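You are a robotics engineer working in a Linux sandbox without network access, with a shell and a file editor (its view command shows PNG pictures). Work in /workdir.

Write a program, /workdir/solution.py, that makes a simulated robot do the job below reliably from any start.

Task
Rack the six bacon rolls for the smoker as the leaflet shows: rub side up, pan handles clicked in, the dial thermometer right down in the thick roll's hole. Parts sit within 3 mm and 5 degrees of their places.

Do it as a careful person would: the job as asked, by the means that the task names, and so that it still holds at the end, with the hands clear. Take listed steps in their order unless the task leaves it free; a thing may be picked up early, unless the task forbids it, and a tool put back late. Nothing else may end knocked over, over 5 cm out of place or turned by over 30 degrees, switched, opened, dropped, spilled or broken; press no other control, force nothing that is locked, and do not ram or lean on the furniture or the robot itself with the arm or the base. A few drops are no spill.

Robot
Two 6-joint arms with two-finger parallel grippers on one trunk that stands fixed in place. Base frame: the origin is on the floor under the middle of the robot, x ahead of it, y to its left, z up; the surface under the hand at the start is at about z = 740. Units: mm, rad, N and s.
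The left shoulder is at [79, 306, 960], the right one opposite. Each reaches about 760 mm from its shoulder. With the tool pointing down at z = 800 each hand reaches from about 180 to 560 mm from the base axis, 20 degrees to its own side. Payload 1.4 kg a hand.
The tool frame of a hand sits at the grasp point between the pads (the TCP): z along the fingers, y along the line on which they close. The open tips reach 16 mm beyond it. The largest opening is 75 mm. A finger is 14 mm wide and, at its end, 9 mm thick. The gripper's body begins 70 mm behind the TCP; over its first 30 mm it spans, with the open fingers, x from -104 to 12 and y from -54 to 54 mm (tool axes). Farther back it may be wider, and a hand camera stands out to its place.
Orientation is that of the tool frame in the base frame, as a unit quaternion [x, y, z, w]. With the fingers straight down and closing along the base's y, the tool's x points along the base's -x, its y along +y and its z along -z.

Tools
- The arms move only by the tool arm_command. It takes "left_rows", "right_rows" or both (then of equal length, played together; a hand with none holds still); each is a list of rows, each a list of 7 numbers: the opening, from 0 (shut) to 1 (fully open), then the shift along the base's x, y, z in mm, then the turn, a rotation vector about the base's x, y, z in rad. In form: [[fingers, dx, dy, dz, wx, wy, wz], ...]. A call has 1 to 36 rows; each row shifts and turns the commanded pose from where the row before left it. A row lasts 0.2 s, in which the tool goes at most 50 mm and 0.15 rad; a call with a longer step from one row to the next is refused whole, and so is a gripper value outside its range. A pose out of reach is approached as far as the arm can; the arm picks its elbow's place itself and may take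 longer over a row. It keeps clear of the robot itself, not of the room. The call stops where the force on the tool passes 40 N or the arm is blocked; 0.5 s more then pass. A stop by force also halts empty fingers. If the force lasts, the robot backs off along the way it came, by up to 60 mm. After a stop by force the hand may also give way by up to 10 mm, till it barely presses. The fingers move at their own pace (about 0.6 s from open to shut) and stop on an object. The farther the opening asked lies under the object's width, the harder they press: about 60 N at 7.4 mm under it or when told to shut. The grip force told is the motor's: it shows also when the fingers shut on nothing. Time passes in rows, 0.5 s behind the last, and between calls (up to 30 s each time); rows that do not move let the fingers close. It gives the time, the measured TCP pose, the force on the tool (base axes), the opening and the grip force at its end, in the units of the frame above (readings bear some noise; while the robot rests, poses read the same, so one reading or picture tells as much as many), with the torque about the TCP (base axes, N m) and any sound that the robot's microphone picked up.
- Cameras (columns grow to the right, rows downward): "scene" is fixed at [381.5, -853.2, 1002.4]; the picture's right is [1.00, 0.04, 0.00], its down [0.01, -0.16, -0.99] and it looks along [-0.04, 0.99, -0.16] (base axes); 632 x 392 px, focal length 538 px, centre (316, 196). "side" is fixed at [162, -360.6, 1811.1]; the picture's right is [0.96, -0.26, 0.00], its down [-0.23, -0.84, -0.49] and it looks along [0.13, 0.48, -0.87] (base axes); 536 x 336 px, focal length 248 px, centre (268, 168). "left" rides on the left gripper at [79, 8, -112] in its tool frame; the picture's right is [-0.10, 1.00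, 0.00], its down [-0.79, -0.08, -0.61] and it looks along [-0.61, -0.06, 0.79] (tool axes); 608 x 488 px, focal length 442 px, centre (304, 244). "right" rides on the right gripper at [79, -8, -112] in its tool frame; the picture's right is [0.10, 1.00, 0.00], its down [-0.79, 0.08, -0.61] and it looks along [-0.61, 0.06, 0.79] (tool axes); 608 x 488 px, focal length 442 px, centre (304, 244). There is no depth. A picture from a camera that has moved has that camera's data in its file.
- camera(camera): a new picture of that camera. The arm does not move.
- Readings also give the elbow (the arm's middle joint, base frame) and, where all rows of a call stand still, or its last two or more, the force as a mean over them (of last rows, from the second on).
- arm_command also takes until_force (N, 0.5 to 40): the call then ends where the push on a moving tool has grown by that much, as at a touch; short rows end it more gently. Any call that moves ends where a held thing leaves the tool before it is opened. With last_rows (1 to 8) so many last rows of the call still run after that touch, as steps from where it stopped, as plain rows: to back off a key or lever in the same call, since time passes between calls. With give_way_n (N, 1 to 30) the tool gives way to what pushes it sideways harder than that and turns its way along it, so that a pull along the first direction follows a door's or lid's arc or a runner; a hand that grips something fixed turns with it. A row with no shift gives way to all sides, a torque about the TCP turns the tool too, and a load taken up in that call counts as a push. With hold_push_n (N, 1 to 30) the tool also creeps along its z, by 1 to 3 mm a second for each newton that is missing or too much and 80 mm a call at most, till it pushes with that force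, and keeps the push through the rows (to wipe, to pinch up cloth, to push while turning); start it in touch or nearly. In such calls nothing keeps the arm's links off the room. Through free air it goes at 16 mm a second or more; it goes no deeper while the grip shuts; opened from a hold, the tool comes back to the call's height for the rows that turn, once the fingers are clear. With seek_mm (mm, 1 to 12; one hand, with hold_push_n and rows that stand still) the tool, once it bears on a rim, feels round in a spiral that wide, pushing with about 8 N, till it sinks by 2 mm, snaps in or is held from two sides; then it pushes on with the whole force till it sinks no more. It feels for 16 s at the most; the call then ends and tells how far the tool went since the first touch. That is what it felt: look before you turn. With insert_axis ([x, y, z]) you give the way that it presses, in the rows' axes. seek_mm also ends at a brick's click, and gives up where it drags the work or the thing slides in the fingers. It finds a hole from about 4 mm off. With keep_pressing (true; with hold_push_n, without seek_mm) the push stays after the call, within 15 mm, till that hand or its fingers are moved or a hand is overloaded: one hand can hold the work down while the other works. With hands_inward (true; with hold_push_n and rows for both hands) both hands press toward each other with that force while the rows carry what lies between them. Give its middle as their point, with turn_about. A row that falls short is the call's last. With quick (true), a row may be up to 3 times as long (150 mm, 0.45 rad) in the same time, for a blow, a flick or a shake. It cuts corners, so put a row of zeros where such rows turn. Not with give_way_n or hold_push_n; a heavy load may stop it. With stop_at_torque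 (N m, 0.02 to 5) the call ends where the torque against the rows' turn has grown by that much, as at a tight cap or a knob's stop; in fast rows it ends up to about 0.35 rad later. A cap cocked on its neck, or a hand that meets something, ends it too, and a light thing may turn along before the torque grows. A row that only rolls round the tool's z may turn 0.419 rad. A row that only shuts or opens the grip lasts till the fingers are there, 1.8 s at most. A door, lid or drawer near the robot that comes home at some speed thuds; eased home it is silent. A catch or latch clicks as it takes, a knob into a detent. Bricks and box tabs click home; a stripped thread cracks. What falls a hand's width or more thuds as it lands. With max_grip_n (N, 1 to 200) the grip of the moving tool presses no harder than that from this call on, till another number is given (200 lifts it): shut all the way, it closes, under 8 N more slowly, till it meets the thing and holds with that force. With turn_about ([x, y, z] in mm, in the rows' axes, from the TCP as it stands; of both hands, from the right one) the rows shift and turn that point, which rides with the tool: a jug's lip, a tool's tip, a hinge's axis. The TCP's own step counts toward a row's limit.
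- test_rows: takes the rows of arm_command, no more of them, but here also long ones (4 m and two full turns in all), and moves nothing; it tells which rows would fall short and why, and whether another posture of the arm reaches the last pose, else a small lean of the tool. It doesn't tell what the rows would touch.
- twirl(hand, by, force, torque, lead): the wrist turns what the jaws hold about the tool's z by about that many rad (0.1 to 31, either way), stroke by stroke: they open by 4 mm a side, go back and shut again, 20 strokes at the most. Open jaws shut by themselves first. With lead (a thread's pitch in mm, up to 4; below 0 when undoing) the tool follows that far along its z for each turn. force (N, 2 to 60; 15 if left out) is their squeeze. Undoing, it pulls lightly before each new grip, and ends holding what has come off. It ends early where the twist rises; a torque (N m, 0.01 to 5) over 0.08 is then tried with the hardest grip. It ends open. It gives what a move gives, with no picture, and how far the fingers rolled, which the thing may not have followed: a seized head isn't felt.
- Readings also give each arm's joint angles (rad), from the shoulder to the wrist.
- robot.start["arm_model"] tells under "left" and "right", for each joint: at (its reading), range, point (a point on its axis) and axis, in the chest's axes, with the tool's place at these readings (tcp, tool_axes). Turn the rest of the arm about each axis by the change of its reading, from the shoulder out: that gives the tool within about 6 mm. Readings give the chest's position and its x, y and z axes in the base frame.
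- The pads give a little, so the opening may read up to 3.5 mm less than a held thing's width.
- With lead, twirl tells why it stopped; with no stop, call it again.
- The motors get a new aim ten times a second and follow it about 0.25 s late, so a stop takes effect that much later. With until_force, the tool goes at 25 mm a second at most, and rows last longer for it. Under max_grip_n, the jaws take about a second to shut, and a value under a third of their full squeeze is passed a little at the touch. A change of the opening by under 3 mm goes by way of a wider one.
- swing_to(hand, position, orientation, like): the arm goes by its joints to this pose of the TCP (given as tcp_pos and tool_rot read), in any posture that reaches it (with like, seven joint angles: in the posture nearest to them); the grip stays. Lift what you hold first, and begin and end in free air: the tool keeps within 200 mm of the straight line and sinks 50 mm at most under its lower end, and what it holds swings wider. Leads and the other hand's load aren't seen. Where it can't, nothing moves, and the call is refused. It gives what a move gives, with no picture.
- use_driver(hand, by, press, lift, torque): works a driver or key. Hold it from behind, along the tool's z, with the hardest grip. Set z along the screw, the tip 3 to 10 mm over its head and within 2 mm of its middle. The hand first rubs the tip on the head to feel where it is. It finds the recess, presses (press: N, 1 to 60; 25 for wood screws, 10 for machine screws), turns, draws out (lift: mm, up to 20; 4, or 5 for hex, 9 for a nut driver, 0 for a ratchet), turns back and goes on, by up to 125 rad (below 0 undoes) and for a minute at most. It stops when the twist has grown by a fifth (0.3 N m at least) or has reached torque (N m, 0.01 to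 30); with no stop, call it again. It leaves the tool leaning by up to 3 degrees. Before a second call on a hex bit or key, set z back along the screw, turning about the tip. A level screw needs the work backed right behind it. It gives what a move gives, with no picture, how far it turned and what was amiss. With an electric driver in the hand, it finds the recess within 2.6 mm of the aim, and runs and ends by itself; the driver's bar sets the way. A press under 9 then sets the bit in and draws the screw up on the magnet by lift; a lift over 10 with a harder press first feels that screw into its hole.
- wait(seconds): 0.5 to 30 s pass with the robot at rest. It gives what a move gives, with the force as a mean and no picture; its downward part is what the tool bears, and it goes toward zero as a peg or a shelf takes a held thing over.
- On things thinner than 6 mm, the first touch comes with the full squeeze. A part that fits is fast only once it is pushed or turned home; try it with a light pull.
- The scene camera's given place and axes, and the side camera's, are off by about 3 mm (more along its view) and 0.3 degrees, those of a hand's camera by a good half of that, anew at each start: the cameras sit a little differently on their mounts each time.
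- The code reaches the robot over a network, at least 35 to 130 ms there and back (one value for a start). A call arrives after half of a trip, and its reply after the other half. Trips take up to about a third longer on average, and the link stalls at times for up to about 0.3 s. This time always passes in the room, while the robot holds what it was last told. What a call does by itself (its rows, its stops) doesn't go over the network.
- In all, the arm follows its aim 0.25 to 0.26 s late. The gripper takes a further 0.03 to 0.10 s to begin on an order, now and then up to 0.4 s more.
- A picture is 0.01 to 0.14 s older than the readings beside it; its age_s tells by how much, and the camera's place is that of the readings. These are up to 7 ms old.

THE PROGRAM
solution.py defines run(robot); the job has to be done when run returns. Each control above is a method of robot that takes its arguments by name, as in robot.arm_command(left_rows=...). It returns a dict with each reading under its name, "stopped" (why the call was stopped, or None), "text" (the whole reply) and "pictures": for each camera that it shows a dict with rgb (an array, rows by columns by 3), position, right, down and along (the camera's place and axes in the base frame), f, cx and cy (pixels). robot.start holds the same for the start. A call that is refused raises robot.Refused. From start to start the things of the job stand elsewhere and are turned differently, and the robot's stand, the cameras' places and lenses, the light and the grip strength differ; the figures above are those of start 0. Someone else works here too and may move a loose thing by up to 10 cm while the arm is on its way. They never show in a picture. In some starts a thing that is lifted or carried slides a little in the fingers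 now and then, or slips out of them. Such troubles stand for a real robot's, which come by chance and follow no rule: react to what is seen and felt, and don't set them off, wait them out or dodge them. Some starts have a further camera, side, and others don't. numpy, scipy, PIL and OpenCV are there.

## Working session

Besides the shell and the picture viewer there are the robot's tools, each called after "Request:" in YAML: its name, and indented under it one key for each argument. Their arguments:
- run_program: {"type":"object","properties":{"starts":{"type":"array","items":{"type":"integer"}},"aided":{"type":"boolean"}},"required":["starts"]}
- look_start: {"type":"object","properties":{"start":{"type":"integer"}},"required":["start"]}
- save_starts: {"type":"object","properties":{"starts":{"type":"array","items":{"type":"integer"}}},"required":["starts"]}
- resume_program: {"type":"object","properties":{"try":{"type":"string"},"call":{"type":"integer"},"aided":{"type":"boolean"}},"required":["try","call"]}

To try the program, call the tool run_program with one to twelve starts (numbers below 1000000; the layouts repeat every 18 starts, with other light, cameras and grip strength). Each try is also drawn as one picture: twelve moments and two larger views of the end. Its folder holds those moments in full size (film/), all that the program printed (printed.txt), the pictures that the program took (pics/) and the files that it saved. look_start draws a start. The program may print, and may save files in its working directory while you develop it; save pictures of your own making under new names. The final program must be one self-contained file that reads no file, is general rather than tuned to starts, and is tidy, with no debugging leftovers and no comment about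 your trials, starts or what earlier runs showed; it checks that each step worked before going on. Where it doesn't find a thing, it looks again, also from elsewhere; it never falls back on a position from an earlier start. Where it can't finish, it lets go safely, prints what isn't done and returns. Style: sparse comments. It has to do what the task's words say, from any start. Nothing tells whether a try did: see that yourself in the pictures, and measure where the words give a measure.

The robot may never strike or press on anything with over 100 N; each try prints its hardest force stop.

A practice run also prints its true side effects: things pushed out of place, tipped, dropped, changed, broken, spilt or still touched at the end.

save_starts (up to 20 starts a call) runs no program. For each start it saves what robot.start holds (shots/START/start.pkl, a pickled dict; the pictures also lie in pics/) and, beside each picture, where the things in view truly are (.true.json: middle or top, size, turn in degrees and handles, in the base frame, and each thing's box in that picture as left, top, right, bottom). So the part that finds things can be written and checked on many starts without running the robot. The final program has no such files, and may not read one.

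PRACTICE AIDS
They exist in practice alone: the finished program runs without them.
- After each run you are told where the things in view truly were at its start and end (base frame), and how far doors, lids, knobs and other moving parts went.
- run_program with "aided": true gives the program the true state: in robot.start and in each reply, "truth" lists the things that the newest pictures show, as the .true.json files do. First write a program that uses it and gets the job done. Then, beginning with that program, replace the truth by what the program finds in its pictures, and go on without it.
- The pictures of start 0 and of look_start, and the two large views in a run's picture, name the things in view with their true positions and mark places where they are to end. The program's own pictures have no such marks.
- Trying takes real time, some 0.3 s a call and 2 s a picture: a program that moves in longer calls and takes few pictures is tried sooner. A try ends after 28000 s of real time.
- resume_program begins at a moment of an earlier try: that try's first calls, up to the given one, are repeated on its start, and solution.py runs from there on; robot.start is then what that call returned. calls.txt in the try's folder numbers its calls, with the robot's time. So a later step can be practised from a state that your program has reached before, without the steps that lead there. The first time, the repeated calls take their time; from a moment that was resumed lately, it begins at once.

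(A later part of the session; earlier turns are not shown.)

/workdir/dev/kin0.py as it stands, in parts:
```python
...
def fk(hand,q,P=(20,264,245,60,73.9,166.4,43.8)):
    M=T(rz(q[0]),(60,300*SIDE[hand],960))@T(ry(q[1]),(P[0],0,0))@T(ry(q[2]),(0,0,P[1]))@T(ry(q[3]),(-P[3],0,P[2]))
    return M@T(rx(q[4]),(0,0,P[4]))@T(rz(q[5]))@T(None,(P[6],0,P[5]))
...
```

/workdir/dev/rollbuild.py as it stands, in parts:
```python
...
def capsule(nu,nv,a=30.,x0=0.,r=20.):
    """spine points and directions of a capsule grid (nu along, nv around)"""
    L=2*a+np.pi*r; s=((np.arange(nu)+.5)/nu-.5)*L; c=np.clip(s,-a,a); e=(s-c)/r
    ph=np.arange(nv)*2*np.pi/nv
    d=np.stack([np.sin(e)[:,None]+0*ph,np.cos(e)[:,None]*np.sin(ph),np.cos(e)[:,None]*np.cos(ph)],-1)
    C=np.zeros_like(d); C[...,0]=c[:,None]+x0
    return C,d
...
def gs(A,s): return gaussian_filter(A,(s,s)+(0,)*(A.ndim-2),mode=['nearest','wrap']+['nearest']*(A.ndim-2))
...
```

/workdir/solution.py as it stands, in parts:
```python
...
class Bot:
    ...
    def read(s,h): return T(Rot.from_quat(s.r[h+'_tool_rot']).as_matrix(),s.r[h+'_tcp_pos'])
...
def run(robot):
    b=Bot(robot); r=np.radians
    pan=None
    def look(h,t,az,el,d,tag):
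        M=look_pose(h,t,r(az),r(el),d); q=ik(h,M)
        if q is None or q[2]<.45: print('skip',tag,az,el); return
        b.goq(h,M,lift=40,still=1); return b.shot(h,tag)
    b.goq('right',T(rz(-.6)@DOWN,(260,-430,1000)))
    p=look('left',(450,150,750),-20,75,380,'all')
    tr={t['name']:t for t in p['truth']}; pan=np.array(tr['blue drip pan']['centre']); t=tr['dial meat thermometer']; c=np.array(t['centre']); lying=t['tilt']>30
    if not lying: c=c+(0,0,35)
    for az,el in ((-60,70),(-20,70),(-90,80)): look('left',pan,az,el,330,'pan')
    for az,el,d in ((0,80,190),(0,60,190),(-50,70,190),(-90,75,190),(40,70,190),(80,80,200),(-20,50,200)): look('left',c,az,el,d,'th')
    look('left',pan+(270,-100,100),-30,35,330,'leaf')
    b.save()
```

View /workdir/tmp/m.png

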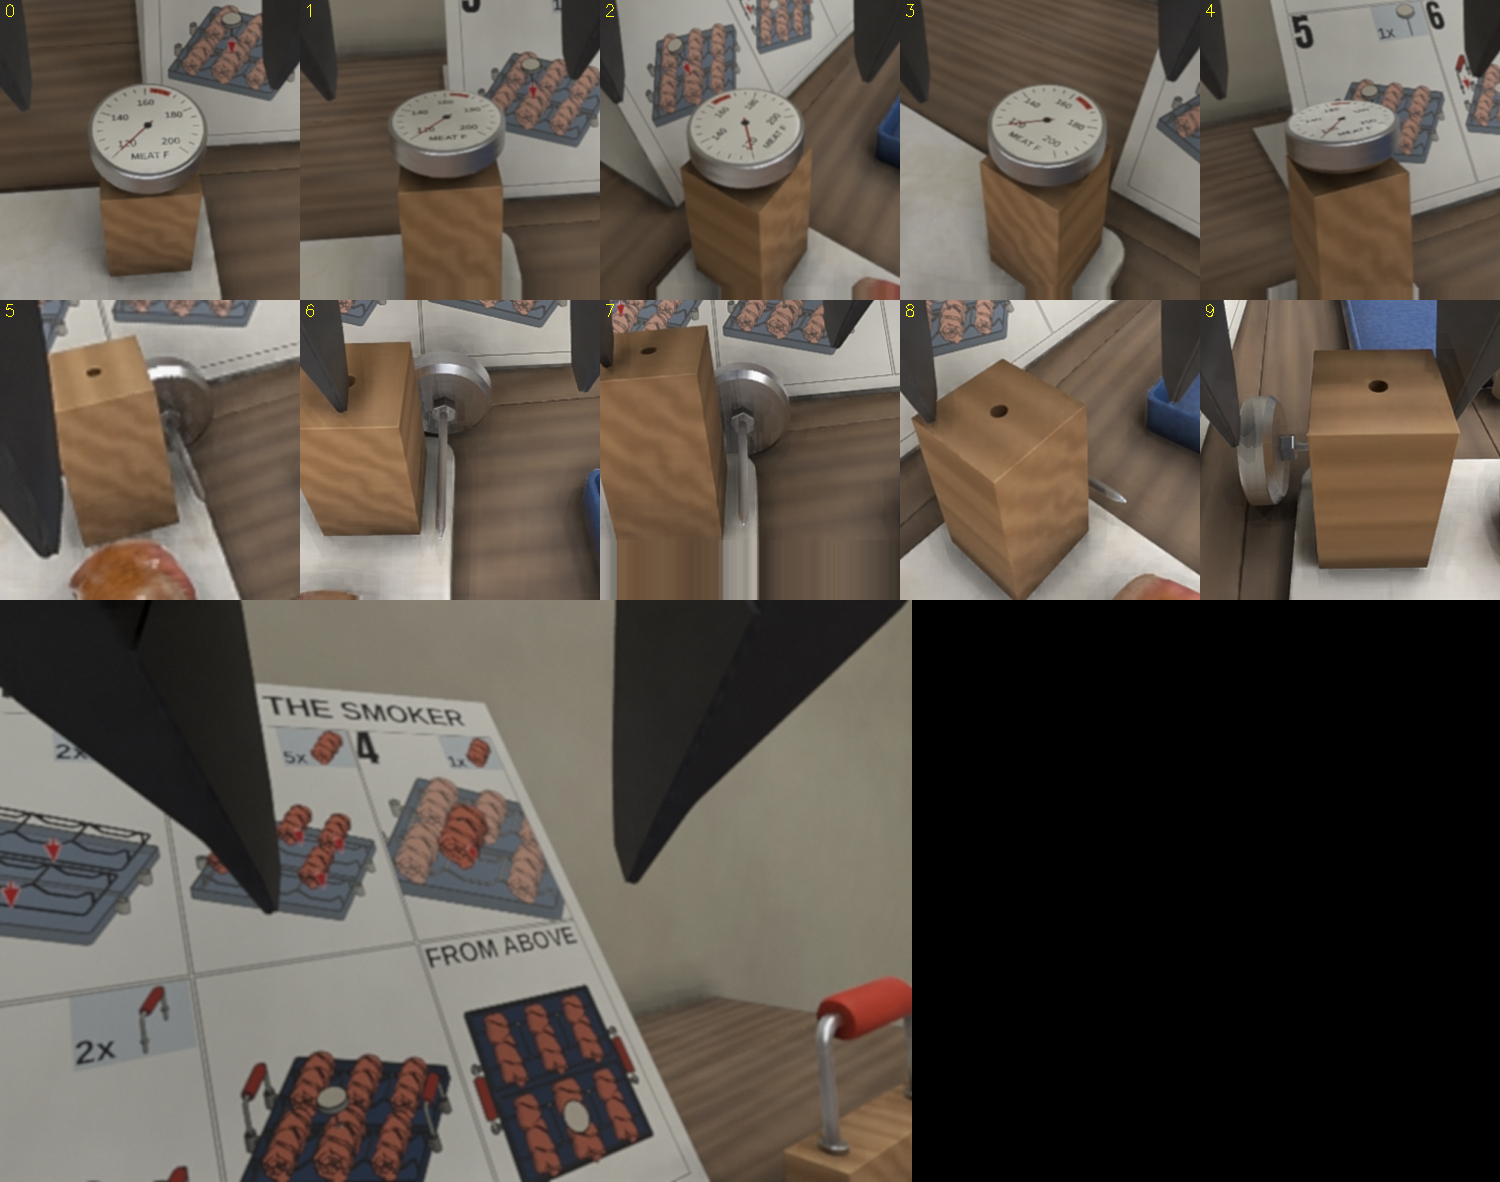

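```bash
mkdir -p /workdir/src; cd /workdir; cat > src/a_base.py <<'E'
"""Racks six bacon rolls in the drip pan, sets the thermometer and clicks in the handles.

Known shapes are matched to the hand cameras' pictures. A Kalman filter turns the matches into
poses of the things and into corrections of the arms' readings. Units: mm, rad, N.
"""
import itertools
from dataclasses import dataclass, field

import cv2
import numpy as np
from scipy.ndimage import gaussian_filter1d, maximum_filter1d
from scipy.spatial.transform import Rotation

TABLE = 740.0
SIDE = {"left": 1, "right": -1}
FULL_OPENING = 75.0


class Stuck(Exception):
    """The job cannot go on."""


# ---------------------------------------------------------------- poses (4 x 4, or stacks of them)

def pose(R=np.eye(3), p=(0, 0, 0)):
    R, p = np.asarray(R, float), np.asarray(p, float)
    M = np.zeros(np.broadcast_shapes(R.shape[:-2], p.shape[:-1]) + (4, 4))
    M[..., :3, :3], M[..., :3, 3], M[..., 3, 3] = R, p, 1
    return M


def shift(x=0, y=0, z=0):
    return pose(p=(x, y, z))


def turn(axis, angle):
    i, j = (axis + 1) % 3, (axis + 2) % 3
    M = pose(p=np.zeros(np.shape(angle) + (3,)))
    M[..., i, i] = M[..., j, j] = np.cos(angle)
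    M[..., j, i], M[..., i, j] = np.sin(angle), -np.sin(angle)
    return M


def rx(angle):
    return turn(0, angle)


def ry(angle):
    return turn(1, angle)


def rz(angle):
    return turn(2, angle)


def degrees(first, last, step):
    return np.radians(np.arange(first, last + step / 2, step))


def inv(M):
    R = M[..., :3, :3].swapaxes(-1, -2)
    return pose(R, -(R @ M[..., :3, 3:])[..., 0])


def apply(M, points):
    return points @ M[..., :3, :3].swapaxes(-1, -2) + M[..., None, :3, 3]


def chain(*stacks):
    """All products of one pose from each stack."""
    out = np.eye(4)[None]
    for stack in stacks:
        out = (out[:, None] @ np.reshape(stack, (-1, 4, 4))).reshape(-1, 4, 4)
    return out


def twist(v):
    v = np.array(v, float)
    return pose(Rotation.from_rotvec(v[..., 3:]).as_matrix(), v[..., :3])


def untwist(M):
    return np.concatenate([M[..., :3, 3], Rotation.from_matrix(M[..., :3, :3]).as_rotvec()], -1)


def adjoint(M):
    R = M[:3, :3]
    return np.block([[R, np.cross(M[:3, 3], R.T).T], [np.zeros((3, 3)), R]])


def gap(A, B):
    """Distance and angle between two poses."""
    v = untwist(inv(A) @ B)
    return norm(v[..., :3]), norm(v[..., 3:])


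def norm(v):
    return np.linalg.norm(v, axis=-1)


def unit(v):
    return v / np.maximum(norm(v), 1e-9)[..., None]


def grid(*axes):
    return np.array(list(itertools.product(*axes)), float)


def spread(*sigmas):
    return np.diag(np.square(np.hstack(sigmas), dtype=float))


# ---------------------------------------------------------------- the arms

DOWN = ry(np.pi)
JOINT_LOW = np.array([-2.58, -1.536, 0.38, -1.536, -1.536, -2.059])
JOINT_HIGH = np.array([2.58, 2.059, 3.054, 1.536, 1.536, 2.059])
WRIST_TO_TCP = (43.8, 0, 166.4)
CAMERA = {hand: pose(p=(79, 7.7 * s, -112.4)) @ rz(s * 0.0974) @ ry(-0.6585) @ rz(np.pi / 2)
          for hand, s in SIDE.items()}


def shoulder(hand):
    return np.array([60, 300 * SIDE[hand], 960.0])


def forward(hand, q):
    q = np.moveaxis(q, -1, 0)
    return (shift(*shoulder(hand)) @ rz(q[0]) @ shift(20) @ ry(q[1]) @ shift(z=264) @ ry(q[2])
            @ shift(-60, 0, 245) @ ry(q[3]) @ shift(z=73.9) @ rx(q[4]) @ rz(q[5])
            @ shift(*WRIST_TO_TCP))


def backward(hand, M):
    """Joint angles for tool poses; out of reach, the elbow's angle falls below its limit."""
    wrist = M[..., :3, 3] - M[..., :3, :3] @ WRIST_TO_TCP - shoulder(hand)
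    q0 = np.arctan2(wrist[..., 1], wrist[..., 0])
    A = rz(-q0) @ M
    pitch = np.arctan2(A[..., 0, 2], A[..., 2, 2]) % (2 * np.pi)
    r = norm(wrist[..., :2]) - 20 - 73.9 * np.sin(pitch)
    z = wrist[..., 2] - 73.9 * np.cos(pitch)
    upper, fore = 264, np.hypot(245, 60)
    c = (r * r + z * z - upper ** 2 - fore ** 2) / (2 * upper * fore)
    bend = np.arccos(np.clip(c, -1, 1))
    q1 = np.arctan2(r, z) - np.arctan2(fore * np.sin(bend), upper + fore * np.cos(bend))
    q2 = bend + np.arctan2(60, 245) - 100 * np.maximum(c - 1, 0)
    return np.stack([q0, q1, q2, pitch - q1 - q2, -np.arcsin(np.clip(A[..., 1, 2], -1, 1)),
                     np.arctan2(A[..., 1, 0], A[..., 1, 1])], -1)


def joint_room(q):
    return np.minimum(q - JOINT_LOW, JOINT_HIGH - q).min(-1)


def finger(opening, side, tip):
    """Points on one wedge-shaped finger, in the tool frame."""
    z = np.array([16, 9, 2, -5, -12, -19, -26, -33, -39, -45, -52, -70])
    back = np.interp(-z, (-16, 30, 52), (-7, -50, -104))
    thickness = np.interp(-z, (-16, 0, 52), (tip, 9, 23))
    return np.vstack([np.c_[x, side * (opening / 2 + y), z] for y in (0 * z, thickness)
                      for x in (7 - np.minimum(z, 0) / 25, back, back / 2)])


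def hand_points(hand, opening):
    palm = grid(np.linspace(-104, 12, 6), np.linspace(-56, 56, 6), [-70])
    wrist = grid((-104, -46, 12), (-56, 0, 56), (-100, -135))
    camera = apply(CAMERA[hand], grid((-22, 0, 22), (-20, 0, 20), (-24, 4)))
    return np.vstack([finger(opening, 1, 9), finger(opening, -1, 9), palm, wrist, camera])
E
cat > src/b_shapes.py <<'E'


# ---------------------------------------------------------------- the things' shapes
# A row of edges: point, tangent, the two faces' normals, colour step outward, wire radius, and
# whether it shows only as an outline. A box: middle, half size, corner radius.

UP = (0, 0, 1)
BLUE_INSIDE, BRIGHT_INSIDE, DARK_INSIDE = (0, .7, 0), (-.7, .7, 0), (.7, 0, 0)


def edge_rows(points, tangent, face=(0, 0, 0), other=None, step=(0, 0, 0), radius=0, outline=0):
    parts = points, tangent, face, face if other is None else other, step
    n = len(points)
    return np.hstack([np.broadcast_to(p, (n, 3)) for p in parts] + [[[radius, outline]] * n])


def line(a, b, n, **kind):
    a, b = np.array(a, float), np.array(b, float)
    return edge_rows(a + np.linspace(0, 1, n + 2)[1:-1, None] * (b - a), unit(b - a), **kind)


def circle(middle, r, n, face=UP, rim=False, **kind):
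    axes = rz(np.arange(n) * 2 * np.pi / n)[:, :3]
    return edge_rows(middle + r * axes[..., 0], axes[..., 1] * face[2], face=face,
                     other=axes[..., 0] if rim else None, **kind)


def rectangle(middle, x, y, n, top=True, **kind):
    corners = np.add(middle, [(x, -y, 0), (x, y, 0), (-x, y, 0), (-x, -y, 0)])
    return np.vstack([line(a, b, n, face=np.cross(unit(b - a), UP), other=UP if top else None,
                           **kind) for a, b in zip(corners, np.roll(corners, -1, 0))])


def border(x, y, z, n):
    return rectangle((0, 0, z), x, y, n)[:, :3]


def plate_marks(colour, x, y, z):
    return [(colour, 1, border(x - 9, y - 9, z, 6)), (colour, -1, border(x + 9, y + 9, z, 6)),
            (colour, 1, grid((-x / 2, 0, x / 2), (-y / 2, 0, y / 2), [z]))]


@dataclass(eq=False)
class Shape:
    name: str
    count: int
    edges: np.ndarray
    boxes: list
    marks: list                 # (colour, weight, points) by which it is searched for
    rests: list                 # (pose, its uncertainty) in which it is searched for
    period: float = 180         # degrees of yaw after which it looks the same
    blur: tuple = (.15, .003)   # mm and rad that a match cannot beat
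    good: float = .5            # least quality of a match
    solid: bool = True
    skin: np.ndarray = None     # surface points, normals and colours
    grasps: np.ndarray = None   # tool poses in the thing's frame
    widths: np.ndarray = None
    squeeze: float = 200
    lift: float = 35
    hull: np.ndarray = field(init=False)

    def __post_init__(self):
        self.boxes = np.array(self.boxes, float)
        self.hull = np.vstack([b[:3] + grid(*[np.linspace(-h, h, int(2 + h / 14))
                                              for h in b[3:6] - b[6] / 4]) for b in self.boxes])
        if self.grasps is not None:
            self.widths = np.broadcast_to(self.widths, len(self.grasps))


FLAT = (12, 12, .1, .001, .001, .12)
LOOSE = (8, 8, 10, .25, .25, .2)
HEADINGS = rz(np.array([0, np.pi]))
PITCHES = ry(degrees(-50, 50, 5))
SOCKETS = grid((-40, 40), (-139, 139), [29.5])
PAN_FLOOR = 4
BLOCK = np.array([135, -90, 80])
HANDLE_BLOCKS = grid([136], (-75, 75), [36])


def pan_shape():
    edges = [rectangle((0, 0, 22.6), 123, 128, 18, step=BLUE_INSIDE, outline=1),
             rectangle((0, 0, .9), 122.4, 126.4, 18, top=False, step=BLUE_INSIDE)]
    edges += [circle(s, 7.5, 12, step=BRIGHT_INSIDE) for s in SOCKETS]
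    edges += [circle(s - (0, 0, 1.4), 3, 8, step=DARK_INSIDE) for s in SOCKETS]
    boxes = [(0, 0, 2, 122, 126, 2, 0)] + [(x, y, 15, 7.5, 7.5, 15, 2) for x, y, _ in SOCKETS]
    for s in (-1, 1):
        boxes += [(121.3 * s, 0, 11.3, 1.7, 128, 11.3, 0), (0, 126.3 * s, 11.3, 123, 1.7, 11.3, 0)]
    return Shape("pan", 1, np.vstack(edges), boxes, plate_marks("blue", 123, 128, 12),
                 [(shift(z=TABLE), FLAT)], blur=(.15, .001), good=.45)


def rack_board_shape():
    edges = [rectangle((0, 0, 8.7), 165, 140, 14, outline=1)]
    edges += [rectangle(b, 13, 55, 5) for b in HANDLE_BLOCKS]
    boxes = [(0, 0, 5, 165, 140, 5, 0)] + [(x, y, 23, 13, 55, 13, 0) for x, y, _ in HANDLE_BLOCKS]
    return Shape("rack board", 1, np.vstack(edges), boxes, plate_marks("wood", 165, 140, 9),
                 [(shift(z=TABLE), FLAT)], period=360, blur=(.5, .003), good=.4)


def meat_board_shape():
    edges = [rectangle((0, 0, 9.5), 165, 122.5, 14, step=BRIGHT_INSIDE, outline=1),
             rectangle(BLOCK - (0, 0, 70), 20, 20, 4, top=False, step=DARK_INSIDE)]
    for x, y in grid((-1, 1), (-1, 1)):
        corner = BLOCK + (20 * x, 20 * y, 0)
        edges.append(line(corner - (0, 0, 70), corner, 5, face=(x, 0, 0), other=(0, y, 0),
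                          outline=1))
    boxes = [(0, 0, 5, 165, 122.5, 5, 0), (*BLOCK[:2], 45, 20, 20, 35, 0)]
    marks = plate_marks("white", 165, 122.5, 9) + [("white", -4, BLOCK - grid([0], [0], (60, 30)))]
    return Shape("meat board", 1, np.vstack(edges), boxes, marks, [(shift(z=TABLE), FLAT)],
                 period=360, blur=(.5, .003), good=.4)


def rack_shape():
    wires, boxes = [], []
    for s in (-1, 1):
        wires += [((55 * s, -119.2, 2), (55 * s, 119.2, 2), 18),
                  ((-55, 119.2 * s, 2), (55, 119.2 * s, 2), 8),
                  ((-27, 39 * s, 25), (27, 39 * s, 25), 5)]
        boxes += [(55 * s, 0, 2, 2, 121, 2, 2), (0, 119.2 * s, 2, 57, 2, 2, 2),
                  (0, 39 * s, 24, 29, 3, 3, 2), (27 * s, 0, 11.8, 2, 100, 2, 2),
                  (0, 117 * s, 14, 29, 3, 13, 2)]
        for y in (-78, 0, 78):
            wires.append(((27 * s, y - 16.3, 11.8), (27 * s, y + 16.3, 11.8), 4))
            wires += [((27 * s, y + 16.3 * u, 11.8), (27 * s, y + 39 * u, 25), 3) for u in (-1, 1)]
    edges = np.vstack([line(*w, radius=2) for w in wires])
    marks = [("steel", 1, edges[:, :3]),
             ("steel", -1, grid((-42, 0, 42), np.linspace(-100, 100, 8), [6]))]
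    grasps = chain(shift(z=11.8) @ rz(np.pi / 2), HEADINGS, PITCHES, DOWN @ shift(z=-8.5))
    return Shape("rack", 2, edges, boxes, marks,
                 [(shift(z=TABLE + 10), (6, 6, .5, .004, .004, .08)), (shift(z=TABLE + 8), LOOSE)],
                 blur=(.2, .002), solid=False, grasps=grasps, widths=58)


def handle_shape():
    grip = 71.6
    edges = [line((-30, 0, grip), (30, 0, grip), 10, radius=9.5)]
    boxes = [(0, 0, grip, 30, 9.5, 9.5, 8)]
    for s in (-1, 1):
        end = circle((0, 0, 0), 9.5, 10, rim=True, outline=1)
        to_end = shift(30 * s, 0, grip) @ ry(s * np.pi / 2)
        end[:, :12] = (end[:, :12].reshape(-1, 4, 3) @ to_end[:3, :3].T).reshape(-1, 12)
        end[:, :3] += to_end[:3, 3]
        edges += [end, line((40 * s, 0, 25), (40 * s, 0, 66), 10, radius=3),
                  line((40 * s, 0, 0), (40 * s, 0, 21), 5, radius=3),
                  circle((40 * s, 0, 24), 5.9, 10)]
        boxes.append((40 * s, 0, 37, 3, 3, 37, 3))
    marks = [("red", 1, grid(np.linspace(-26, 26, 6), (-4, 4), [grip])),
             ("red", -.5, border(38, 17, grip, 4))]
    grasps = chain(shift(z=grip), rx(degrees(-100, 100, 10)), HEADINGS, PITCHES[::2],
                   DOWN @ shift(z=-6))
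    rests = [(shift(z=TABLE + 14), (8, 8, 1, .05, .02, .2))]
    return Shape("handle", 2, np.vstack(edges), boxes, marks, rests, blur=(.25, .005),
                 grasps=grasps, widths=19)


def thermometer_shape():
    under = (0, 0, -1)
    edges = [circle((0, 0, -.7), 23.3, 32, rim=True, outline=1), circle((0, 0, 0), 21.5, 32),
             circle((0, 0, -11), 23.3, 32, face=under, rim=True, outline=1),
             line((0, 0, -19), (0, 0, -76), 16, radius=2)]
    boxes = [(0, 0, -6, 23.5, 10, 6, 2), (0, 0, -6, 10, 23.5, 6, 2), (0, 0, -6, 19, 19, 6, 2),
             (0, 0, -46, 2, 2, 35, 2)]
    marks = [("white", 1, circle((0, 0, 0), 15, 12)[:, :3]),
             ("white", -1, circle((0, 0, 0), 29, 12)[:, :3])]
    grasps = chain(shift(z=-6), rz(degrees(0, 345, 15)), ry(degrees(-100, 100, 10)),
                   DOWN @ shift(z=-8))
    return Shape("thermometer", 1, np.vstack(edges), boxes, marks,
                 [(shift(z=TABLE + 99), (6, 6, 1, .03, .03, .01))], period=0, blur=(.2, .008),
                 grasps=grasps, widths=47, squeeze=30, lift=75)


# The slim roll on a capsule-shaped grid, from its open end on and from its top round:
# distance from the capsule's spine, orange and red. Each character is a level from "0" up.
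ROLL_TABLE = """
@@ROLL@@
"""


def roll_shape(name, count, scale, edges):
    rows = np.array([[[ord(c) - ord("0") for c in part] for part in row.split()]
                     for row in ROLL_TABLE.replace("~", "\\").strip().splitlines()])
    n, _, m = rows.shape
    arc = ((np.arange(n) + .5) / n - .5) * (60 + 20 * np.pi)
    spine = np.clip(arc, -30, 30)
    way = chain(rx(-np.arange(m) * 2 * np.pi / m), ry((arc - spine) / 20))[:, :3, 2]
    points = way.reshape(m, n, 3).swapaxes(0, 1) * (10 + .3 * rows[:, 0, :, None])
    points[..., 0] += spine[:, None]
    points *= scale
    normals = unit(np.cross(np.gradient(points, axis=0),
                            np.roll(points, -1, 1) - np.roll(points, 1, 1)))
    skin = np.dstack([points, normals, 1.6 * rows[:, 1], .7 * rows[:, 2] - 12]).reshape(-1, 8)
    half = np.multiply((51, 21.3, 18), scale)
    marks = [("meat", 1, grid(np.linspace(-42, 40, 7), (-11, 0, 11), [6]) * scale),
             ("meat", -.5, border(half[0] + 12, half[1] + 10, 0, 5))]
    grasps = chain(rx(degrees(-180, 175, 5)), HEADINGS, PITCHES, DOWN @ shift(z=-7))
    widths = 2 * np.hypot(half[1] * grasps[:, 1, 1], half[2] * grasps[:, 2, 1])
    rests = [(shift(z=TABLE + 8 + half[2]) @ rx(a), (6, 6, 7, .3, .12, .15))
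             for a in np.radians([0, 40, -40, 80, -80, 130, -130, 180])]
    return Shape(name, count, edges, [(0, 0, 0, *half, .6 * half[2])], marks, rests, period=360,
                 blur=(.3, .012), good=.55, skin=skin, grasps=grasps, widths=widths, squeeze=22)


HOLE_TOP = 21
PAN, RACK_BOARD, MEAT_BOARD = pan_shape(), rack_board_shape(), meat_board_shape()
RACK, HANDLE, THERMOMETER = rack_shape(), handle_shape(), thermometer_shape()
SLIM = roll_shape("slim roll", 5, (1, 1, 1), np.zeros((0, 17)))
THICK = roll_shape("thick roll", 1, (1.058, 1.275, 1.275),
                   circle((0, 0, HOLE_TOP), 3.6, 12, step=DARK_INSIDE))
E
cat > src/c_vision.py <<'E'


# ---------------------------------------------------------------- matching shapes to a picture

def sample(image, uv):
    uv = uv.astype(np.float32)
    flat = uv.reshape(len(uv), -1, 2)
    out = cv2.remap(image, flat, None, cv2.INTER_LINEAR, borderMode=cv2.BORDER_REPLICATE)
    return out.reshape(uv.shape[:-1] + image.shape[2:])


def ramp(x, low, high):
    return np.clip((x - low) / (high - low), 0, 1)


class Lens:
    """A hand camera's projection and the part of its picture that the gripper hides."""

    def __init__(self, data, hand, opening):
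        self.hand, self.f = hand, data["f"]
        self.centre = np.array([data["cx"], data["cy"]]) - .5
        blind = np.zeros(data["rgb"].shape[:2], np.uint8)
        for part in (finger(opening, 1, 3), finger(opening, -1, 3),
                     grid((-104, 12), (-62, 62), (-67, -100))):
            uv = self.project(apply(inv(CAMERA[hand]), part))
            cv2.fillConvexPoly(blind, cv2.convexHull(uv.astype(np.int32)), 1)
        blind = cv2.dilate(blind, np.ones((13, 13)))
        blind[[0, -1]] = blind[:, [0, -1]] = 1
        self.room = cv2.distanceTransform(1 - blind, cv2.DIST_L2, 3)

    def project(self, X):
        return X[..., :2] / np.maximum(X[..., 2:], 1) * self.f + self.centre

    def shows(self, X, margin=3):
        return (sample(self.room, self.project(X)) > margin) & (X[..., 2] > 30)

    def flow(self, M, points):
        """How the points' pixels move with a small twist of the thing."""
        X = apply(M, points)
        d = (M[:2, :3] - (X[:, :2] / X[:, 2:])[..., None] * M[2, :3]) * self.f / X[:, 2:, None]
        return np.concatenate([d, np.cross(points[:, None], d)], 2)


class Picture(Lens):
    def __init__(self, data, hand, opening):
        super().__init__(data, hand, opening)
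        rgb = data["rgb"].astype(np.float32)
        grey = rgb[-60:, 150:-150].mean((0, 1))
        r, g, b = np.moveaxis(rgb * (grey.mean() / grey) * (62 / grey.mean()) ** .7, 2, 0)
        light = (r + g + b) / 3 + 12
        # Channels: brightness, orange against blue, red against green.
        self.colour = np.dstack([40 * np.log(light / 74), 90 * (r - b) / light,
                                 45 * (r + b - 2 * g) / light])
        self.blurred = {}

    def chroma(self, pixels):
        level = round(2 * np.log2(max(pixels, .7)))
        if level not in self.blurred:
            self.blurred[level] = cv2.GaussianBlur(self.colour[..., 1:], (0, 0), 2 ** (level / 2))
        return self.blurred[level]

    def likeness(self, colour):
        """From -1 to 1 for each pixel, 0 where it does not tell."""
        light, orange, red = np.moveaxis(cv2.GaussianBlur(self.colour, (0, 0), 1), 2, 0)
        meat = np.maximum(ramp(orange, 55, 70), ramp(red, 5, 11) * ramp(orange, 15, 30))
        if colour == "steel":
            tint = cv2.morphologyEx(abs(orange), cv2.MORPH_BLACKHAT, np.ones((15, 15)))
            like = cv2.dilate(ramp(tint, 8, 22), np.ones((5, 5)))
        else:
            like = {"blue": ramp(-orange, 5, 25), "meat": meat,
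                    "red": ramp(red, 20, 30) * ramp(orange, 65, 85),
                    "white": np.maximum(ramp(light, 15, 28) * ramp(-abs(orange - 5), -25, -15),
                                        meat / 2),
                    "wood": ramp(light, 8, 20) * ramp(orange, 15, 40) * (1 - meat)}[colour]
        return ((2 * like - 1) * (self.room > 0)).astype(np.float32)


def hidden(X, frames, halves):
    """Whether boxes (camera in each box's frame, half sizes) stand in front of points."""
    origin = frames[:, :3, 3]
    rays = np.einsum("mij,nj->nmi", frames[:, :3, :3], X) + 1e-9
    a, b = (-halves - origin) / rays, (halves - origin) / rays
    near, far = np.minimum(a, b).max(-1), np.maximum(a, b).min(-1)
    return ((near < far) & (near > 0) & (near < 1 - 3 / norm(X)[:, None])).any(1)


def outline(picture, skin, M):
    """Edges where a smooth thing's surface turns out of sight."""
    X = apply(M, skin[:, :3])
    uv = picture.project(X)
    uv -= uv.mean(0)
    axes, _, _ = np.linalg.svd(uv.T @ uv)
    flat = uv @ axes
    flat /= flat.std(0)
    sector = np.floor(np.arctan2(flat[:, 0], flat[:, 1]) * 24 / np.pi)
    order = np.lexsort((-norm(flat), sector))
    pick = order[np.unique(sector[order], return_index=True)[1]]
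    sight = unit(X[pick]) @ M[:3, :3]
    tangent = np.cross(skin[pick, 3:6], sight)
    return edge_rows(skin[pick, :3], unit(tangent))[norm(tangent) > .9]


class View:
    """What the picture holds around a shape's edges and skin, for a pose in the camera."""

    def __init__(self, picture, shape, M, blockers, reach):
        self.picture, self.reach, self.scale = picture, reach, picture.f / norm(M[:3, 3])
        edges, eye = shape.edges, inv(M)[:3, 3]
        if shape.skin is not None:
            edges = np.vstack([edges, outline(picture, shape.skin, M)])
        elif shape.solid:
            own = inv(M @ pose(p=shape.boxes[:, :3])), np.maximum(shape.boxes[:, 3:6] - 1.5, .1)
            blockers = [np.concatenate(pair) for pair in zip(blockers, own)]

        def in_sight(rows, margin):
            X = apply(M, rows[:, :3])
            return picture.shows(X, margin) & ~hidden(X, *blockers)

        sight = unit(eye - edges[:, :3])
        a, b = (sight * edges[:, 6:9]).sum(1), (sight * edges[:, 9:12]).sum(1)
        facing = np.where(edges[:, 16] > 0, a * b < 0,
                          (np.maximum(a, b) > .08) | ~edges[:, 6:9].any(1))
        facing &= abs((sight * edges[:, 3:6]).sum(1)) < .95
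        self.edges = edges[facing & in_sight(edges, 3 + edges[:, 15] * self.scale)]
        self.share = len(self.edges) / max(facing.sum(), 1)
        self.skin = None
        if shape.skin is not None:
            slant = (unit(eye - shape.skin[:, :3]) * shape.skin[:, 3:6]).sum(1)
            keep = (slant > .35) & in_sight(shape.skin, 2 * self.scale)
            self.share = keep.sum() / (slant > .35).sum()
            if keep.sum() < 30:
                self.edges = self.edges[:0]
            self.skin, self.slant = shape.skin[keep], slant[keep]
        self.empty = len(self.edges) < 8
        if not self.empty:
            self.read_edges(M)
            if self.skin is not None:
                self.skin_uv = picture.project(apply(M, self.skin[:, :3]))
                self.skin_flow = picture.flow(M, self.skin[:, :3])

    def read_edges(self, M):
        """Edge strength across each edge, at half-pixel offsets within reach."""
        picture, edges = self.picture, self.edges
        X = apply(M, edges[:, :3])
        uv, flow = picture.project(X), picture.flow(M, edges[:, :3])
        along = unit((flow[..., :3] @ edges[:, 3:6, None])[..., 0])
        across = along[:, ::-1] * (1, -1)
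        self.flow = (across[:, None] @ flow)[:, 0]
        half = edges[:, 15] * picture.f / X[:, 2]
        span = int(self.reach + half.max() + 5)
        line_uv = uv[:, None] + np.arange(-span, span + .1, .5)[:, None] * across[:, None]
        colour = sum(sample(picture.colour, line_uv + k * along[:, None]) for k in (-1.5, 0, 1.5))
        slope = gaussian_filter1d(colour, 1.4, axis=1, order=1) * 2 / 3
        step = edges[:, None, 12:15]
        strength = np.where(step.any(2), np.maximum(-(slope * step).sum(2), 0), norm(slope))
        strength = (np.sqrt(strength * (sample(picture.room, line_uv) > 0) + 1) - 1)
        self.offsets = np.arange(-self.reach, self.reach + .1, .5)
        row = np.arange(len(edges))[:, None] + 0 * self.offsets
        sides = [sample(strength.astype(np.float32),
                        np.dstack([2 * (self.offsets + s * half[:, None] + span), row]))
                 for s in (-1, 1)]
        self.strength = np.sqrt(sides[0] * sides[1])

    def best_twist(self, S):
        """Searches the twists that S allows, by rounds of random trials."""
        rng, L = np.random.default_rng(0), np.linalg.cholesky(S)
        J, rows = self.flow @ L, np.arange(len(self.flow))
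        contrast = self.strength - gaussian_filter1d(self.strength, 16, axis=1)
        trials = rng.normal(size=(1500, 6)) * .9
        for width in (5, 3.5, 2.5, 1.5, 1):
            wide = gaussian_filter1d(maximum_filter1d(contrast, int(2 * width) + 1), width)
            wide[:, [0, -1]] = 0
            index = np.rint(2 * (trials @ J.T + self.reach)).astype(int)
            score = wide[rows, index.clip(0, wide.shape[1] - 1)].sum(1) - (trials ** 2).sum(1)
            if self.skin is not None:
                some = slice(None, None, 1 + len(self.skin) // 130)
                uv = self.skin_uv[some] + np.tensordot(trials @ L.T, self.skin_flow[some], (1, 2))
                miss = sample(self.picture.chroma(2 * self.scale), uv) - self.skin[some, 6:]
                score += 200 * np.exp(-.5 * ((miss / (18, 6)) ** 2).sum(2)).mean(1)
            best = trials[np.argsort(-score)[:40]]
            step = np.linalg.cholesky(np.linalg.inv(4 * J.T @ J / len(J) / width ** 2
                                                    + 4 * np.eye(6)))
            trials = np.vstack([best, best.repeat(30, 0) + rng.normal(size=(1200, 6)) @ step.T])
        return L @ best[0]

    def equations(self, tolerance):
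        """Normal equations for a twist towards the picture, and the match's quality."""
        s, rows = self.strength, np.arange(len(self.edges))
        peak = np.zeros_like(s)
        peak[:, 1:-1] = s[:, 1:-1] * (s[:, 1:-1] >= np.maximum(s[:, :-2], s[:, 2:]))
        k = (peak * np.exp(-.5 * (self.offsets / 1.5 / tolerance) ** 2)).argmax(1)
        k = k.clip(1, s.shape[1] - 2)
        a, b, c = s[rows, k - 1], peak[rows, k], s[rows, k + 1]
        miss = self.offsets[k] + np.clip(.25 * (a - c) / np.minimum(a - 2 * b + c, -1e-6), -.3, .3)
        noise = max(.6, (.1 if self.skin is None else .5) * self.scale)
        weight = ramp(b, .3, 1.8) / (1 + (miss / max(tolerance, 1.5 * noise)) ** 2) ** 2
        J = self.flow * (weight / noise ** 2)[:, None]
        H, g = J.T @ self.flow, J.T @ miss
        quality = np.mean(ramp(b, .3, 1.2) * np.exp(-.5 * (miss / 2 / noise) ** 2))
        if self.skin is None:
            return H, g, quality
        image, likeness = self.picture.chroma(1.3 * self.scale), []
        seen = sample(image, self.skin_uv)
        slope = np.stack([sample(image, self.skin_uv + d) - sample(image, self.skin_uv - d)
                          for d in np.eye(2)], 2) / 2
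        for channel, noise in enumerate((9, 2.5)):
            known, got = self.skin[:, 6 + channel], seen[:, channel]
            J = (slope[:, channel, None] @ self.skin_flow)[:, 0]
            miss = known - got
            weight = self.slant / (1 + ((miss - np.median(miss)) / 1.5 / noise) ** 2)
            # The light may shift and scale each colour.
            light = np.c_[np.ones(len(known)), known, self.skin[:, 3:6]]
            both = np.c_[J, miss]
            both -= light @ np.linalg.solve(light.T * weight @ light + np.diag([0, 1e3, 5, 5, 5]),
                                            light.T * weight @ both)
            normal = both.T * weight @ both / noise ** 2 / 4
            H, g = H + normal[:6, :6], g + normal[:6, 6]
            likeness.append(1 - np.mean(np.minimum(miss ** 2, 3 * known.var() + 9 * noise ** 2))
                            / (2 * known.var() + 2 * noise ** 2))
        return H, g, .3 * quality + .7 * np.mean(likeness)


@dataclass
class Match:
    pose: np.ndarray            # in the camera
    covariance: np.ndarray
    quality: float
    share: float                # how much of the thing is in sight


def match(picture, shape, guess, S, blockers):
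    """Fits a shape near a guess with covariance S; None if too little of it is in sight."""
    M, view = guess, View(picture, shape, guess, blockers, 6)
    if view.empty:
        return None
    blur = np.sqrt(np.percentile((view.flow @ S * view.flow).sum(1), 90))
    for part in (1, .25):
        if blur * part > 2 and not view.empty:
            view = View(picture, shape, M, blockers, int(min(3 * blur * part + 6, 60)))
            if not view.empty:
                M = M @ twist(view.best_twist(S * part ** 2))
    prior = np.linalg.inv(S)
    for tolerance in (4, 2.5, 1.5, 1.2, 1) + (1, 1) * (shape.skin is not None):
        view = View(picture, shape, M, blockers, 9)
        if view.empty:
            return None
        H, g, quality = view.equations(tolerance)
        last = M
        M = M @ twist(np.linalg.solve(H + prior, g - prior @ untwist(inv(guess) @ M)))
    R = np.linalg.inv(H + spread([1 / 40] * 3, [1 / .4] * 3))
    depth = last[:3, 3] @ last[:3, :3] * shape.blur[1] / 2
    floor = spread([shape.blur[0]] * 3, [shape.blur[1]] * 3)
    floor[:3, :3] += np.outer(depth, depth)
    measured = last @ twist(R @ g)
    return Match(measured, R + floor, quality, view.share)


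def scan(picture, camera, shape, rest, taken, number):
    """The likeliest poses of a shape that lies somewhere as in rest, away from taken points."""
    cell, pad = 3.0, 75
    corner = np.array([60.0, -750.0]) - pad * cell
    size = (240 + 2 * pad, 520 + 2 * pad)
    marks = [(colour, weight, p) for colour, weight, points in shape.marks
             for p in apply(rest, points)]
    likeness = {colour: picture.likeness(colour) for colour, _, _ in shape.marks}
    K = np.array([[picture.f, 0, picture.centre[0]], [0, picture.f, picture.centre[1]], [0, 0, 1]])
    layers = {}
    for colour, z in {(colour, round(p[2] / 4)) for colour, _, p in marks}:
        plane = (inv(camera) @ shift(*corner, 4 * z))[:3, [1, 0, 3]] * (cell, cell, 1)
        layers[colour, z] = cv2.warpPerspective(cv2.GaussianBlur(likeness[colour], (0, 0), 1.5),
                                                K @ plane, size[::-1],
                                                flags=cv2.INTER_LINEAR | cv2.WARP_INVERSE_MAP)
    step = np.clip(330 / max(norm(p[:2]) for _, _, p in marks), 2.5, 10)
    yaws = degrees(0, max(shape.period - step, 0), step)
    scores = np.zeros((len(yaws), size[0] - 2 * pad, size[1] - 2 * pad), np.float32)
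    for score, R in zip(scores, rz(yaws)):
        for colour, weight, p in marks:
            i, j = np.rint(R[:2, :2] @ p[:2] / cell).astype(int) + pad
            score += weight * layers[colour, round(p[2] / 4)][i:i + len(score),
                                                              j:j + score.shape[1]]
    best, which = scores.max(0) / sum(abs(m[1]) for m in marks), scores.argmax(0)
    xy = corner + cell * (pad + np.moveaxis(np.indices(best.shape), 0, -1))
    for point in taken:
        best[norm(xy - point[:2]) < 25] = 0
    found = []
    while len(found) < number and best.max() > .2:
        i = np.unravel_index(best.argmax(), best.shape)
        found.append(shift(*xy[i]) @ rz(yaws[which[i]]) @ rest)
        best[norm(xy - xy[i]) < 35] = 0
    return found
E
cat > dev/build.py <<'E'
import sys,glob
def source(parts=None):
    s=''.join(open(f).read() for f in sorted(glob.glob('/workdir/src/*.py')))
    return s.replace('@@ROLL@@',open('/workdir/dev/roll.txt').read().strip())
if __name__=='__main__':
    s=source(); open('/workdir/dev/main.py','w').write(s)
    open('/workdir/solution.py','w').write(s+''.join(open(f).read() for f in sys.argv[1:]))
E
cat > dev/rolltable.py <<'E'
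from rollbuild import *
def table(rho,Tx,b,nu=40,nv=32):
    w=np.clip(b/.5,0,1)[...,None]; C=Tx[...,1:]; fill=gs(C*w,8)/(gs(w,8)+1e-9); mean=np.array([35,6.]); k=np.clip(gs(w,6)*3,0,1); C=C*w+(1-w)*(fill*k+mean*(1-k))
    A=np.dstack([gs(rho,.5),gs(C,.7)]); n,m=rho.shape
    u=(np.arange(nu)+.5)*n/nu-.5; v=np.arange(nv)*m/nv; U,V=np.meshgrid(u,v,indexing='ij')
    A=np.stack([map_coordinates(np.c_[A[...,c],A[:,:1,c]],[U,V],order=1,mode='nearest') for c in range(3)],1)
    Q=np.clip(np.round(np.stack([(A[:,0]-10)/.3,A[:,1]/1.6,(A[:,2]+12)/.7],1)),0,74).astype(int)
    open('/workdir/dev/roll.txt','w').write('\n'.join(' '.join(''.join(chr(48+c) for c in part) for part in row) for row in Q).replace('\\','~'))
if __name__=='__main__':
    rho,Tx,b,x,_=pickle.load(open('/workdir/tmp/roll1.pkl','rb')); C,d=capsule(80,72); rho=rho-.7*d[...,1]
    med=gs(rho,3); rho=np.where((rho<med-2.5)&(np.arange(80)[:,None]>55),med,rho); table(rho,Tx,b)
E
cd dev; python rolltable.py; cat roll.txt | head -12; python build.py; python -c "
from main import *
import kin0
print(CAMERA['left'].round(4),CAMERA['right'].round(4)); q=np.array([.2,.5,1.2,1.1,.2,.4]); print(abs(forward('left',q)-kin0.fk('left',q)).max(),backward('left',forward('left',q)))
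print(SLIM.skin[:,:3].min(0),SLIM.skin[:,:3].max(0),SLIM.skin[20*32],SLIM.skin[20*32+8],[(s.name,len(s.edges),len(s.hull)) for s in (PAN,RACK,HANDLE,THERMOMETER,SLIM)])"
```

```text
HHHHHFFHGGMSRSNHJMNKHIJJJKLJJJIH CCCDEGFHKHCDEDECA?@ABCBBBCCCCCBC ONOOOONKJMMKLILNKJKLMNMMNPOOOONN
KJHHHFILLMSWWVTSSVYXSQSTSRQQSSOM BCEFFGO~_WIDCBAA@ACBA@?@ABCDEDBB PPQQPND52;FLMMLLLMONMLLNNOPRSSQP
NIGHJKQSSSUXYXY]acba]Z]^^][Y~ZWS @@BDCBHYffWF@BDGIIHGGFEFEDBBBA?@ NLMNMLE5005GKNPSTTTTTSTVUUUTRQON
OHFILPWYYWX[ZZ`bddca`adikkhec_[V HECCB@BIYZOCCGIIFEECDFFD?@AFIKLK VQOOMLLE33=LSVURQPQQRSUTPMOUY~~Z
NHGIMS~_]~]`^^b`_][Z[^dilmjhd_[V NJFFHHGEJLKLLKHFEEEEEFF@@DFJGJNO _XSSUW[ZYY]`[WQPPQRSTUUOLKNSQX^`
KFGJNYccbabb_]~ZXURQRV]aceec_ZVQ QQNQSOKEKQRKIHGFFEEEFFFDIILMLNPO ec^aca~~ageXRQQPPPQSVWY~]YSUX]bb
DEFGMY`aabb]YWVURMKJKPUY[~~YVSME STTQPRVOKHJIHGGFFFFFFGDGSUXYWVTT ghgecdgcce^TSRPONOPRVX]mpojjjiff
DFEEKSWYZ][URRQPLIFFHLPUWVUSPMGC VSRSUZZWNGEHHGFFFFFFFGGLV~[[VUUV ggfeglllom`UTQONMNOQVYbrtrmlifeg
CEFGJOQSUWUPMLMLIGEFHKNSVURPLHEB QORUWZYVJ>>FGFFFFFFFFGHLS[WRNPTU ~[_aflmkcXVUTPNMLMNQUYdrsmc]Z^bb
ACEFILNOQSQLIHIIHFEEGKORUUSOKGCA KJKLNOMKD9;FFFFFFFFFFGFHJPQIEIPP NLMNTYXZTLPUSPMLKLMPTX^ffbZOJQ[X
@ACEGIKMNPPKGFGGGEDEFKOQSTUSNJEB JJOLIGEB@:=FFEEFFFEEFFC?@HRLHGJL IHJKKJIILMQUROMKKKMOSWVRR~^UONPN
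A?ACEGIKMOOJFEEFFEDDEJOPPSUTRPKE KMUPIJGB?9=FEEEEFEEEEF@:<BNRLKNP KIJJIHHIKLPTRNLKKKLORVQKJQ[~VVSP
[[-9.720e-02 -7.872e-01 -6.090e-01  7.900e+01]
 [ 9.953e-01 -7.690e-02 -5.950e-02  7.700e+00]
 [ 0.000e+00 -6.119e-01  7.909e-01 -1.124e+02]
 [ 0.000e+00  0.000e+00  0.000e+00  1.000e+00]] [[ 9.720e-02 -7.872e-01 -6.090e-01  7.900e+01]
 [ 9.953e-01  7.690e-02  5.950e-02 -7.700e+00]
 [ 0.000e+00 -6.119e-01  7.909e-01 -1.124e+02]
 [ 0.000e+00  0.000e+00  0.000e+00  1.000e+00]]
0.0 [0.2 0.5 1.2 1.1 0.2 0.4]
[-53.79562911 -20.988805   -17.5585581 ] [47.61736781 21.1        18.04644916] [1.53539816e+00 0.00000000e+00 1.66000000e+01 4.85820637e-02
 9.20253710e-02 9.94570819e-01 8.16000000e+01 6.90000000e+00] [1.53539816e+00 1.66000000e+01 1.01645684e-15 2.81252883e-01
 9.59633688e-01 0.00000000e+00 2.88000000e+01 9.70000000e+00] [('pan', 224, 436), ('rack', 122, 264), ('handle', 80, 48), ('thermometer', 112, 58), ('slim roll', 0, 45)]
```

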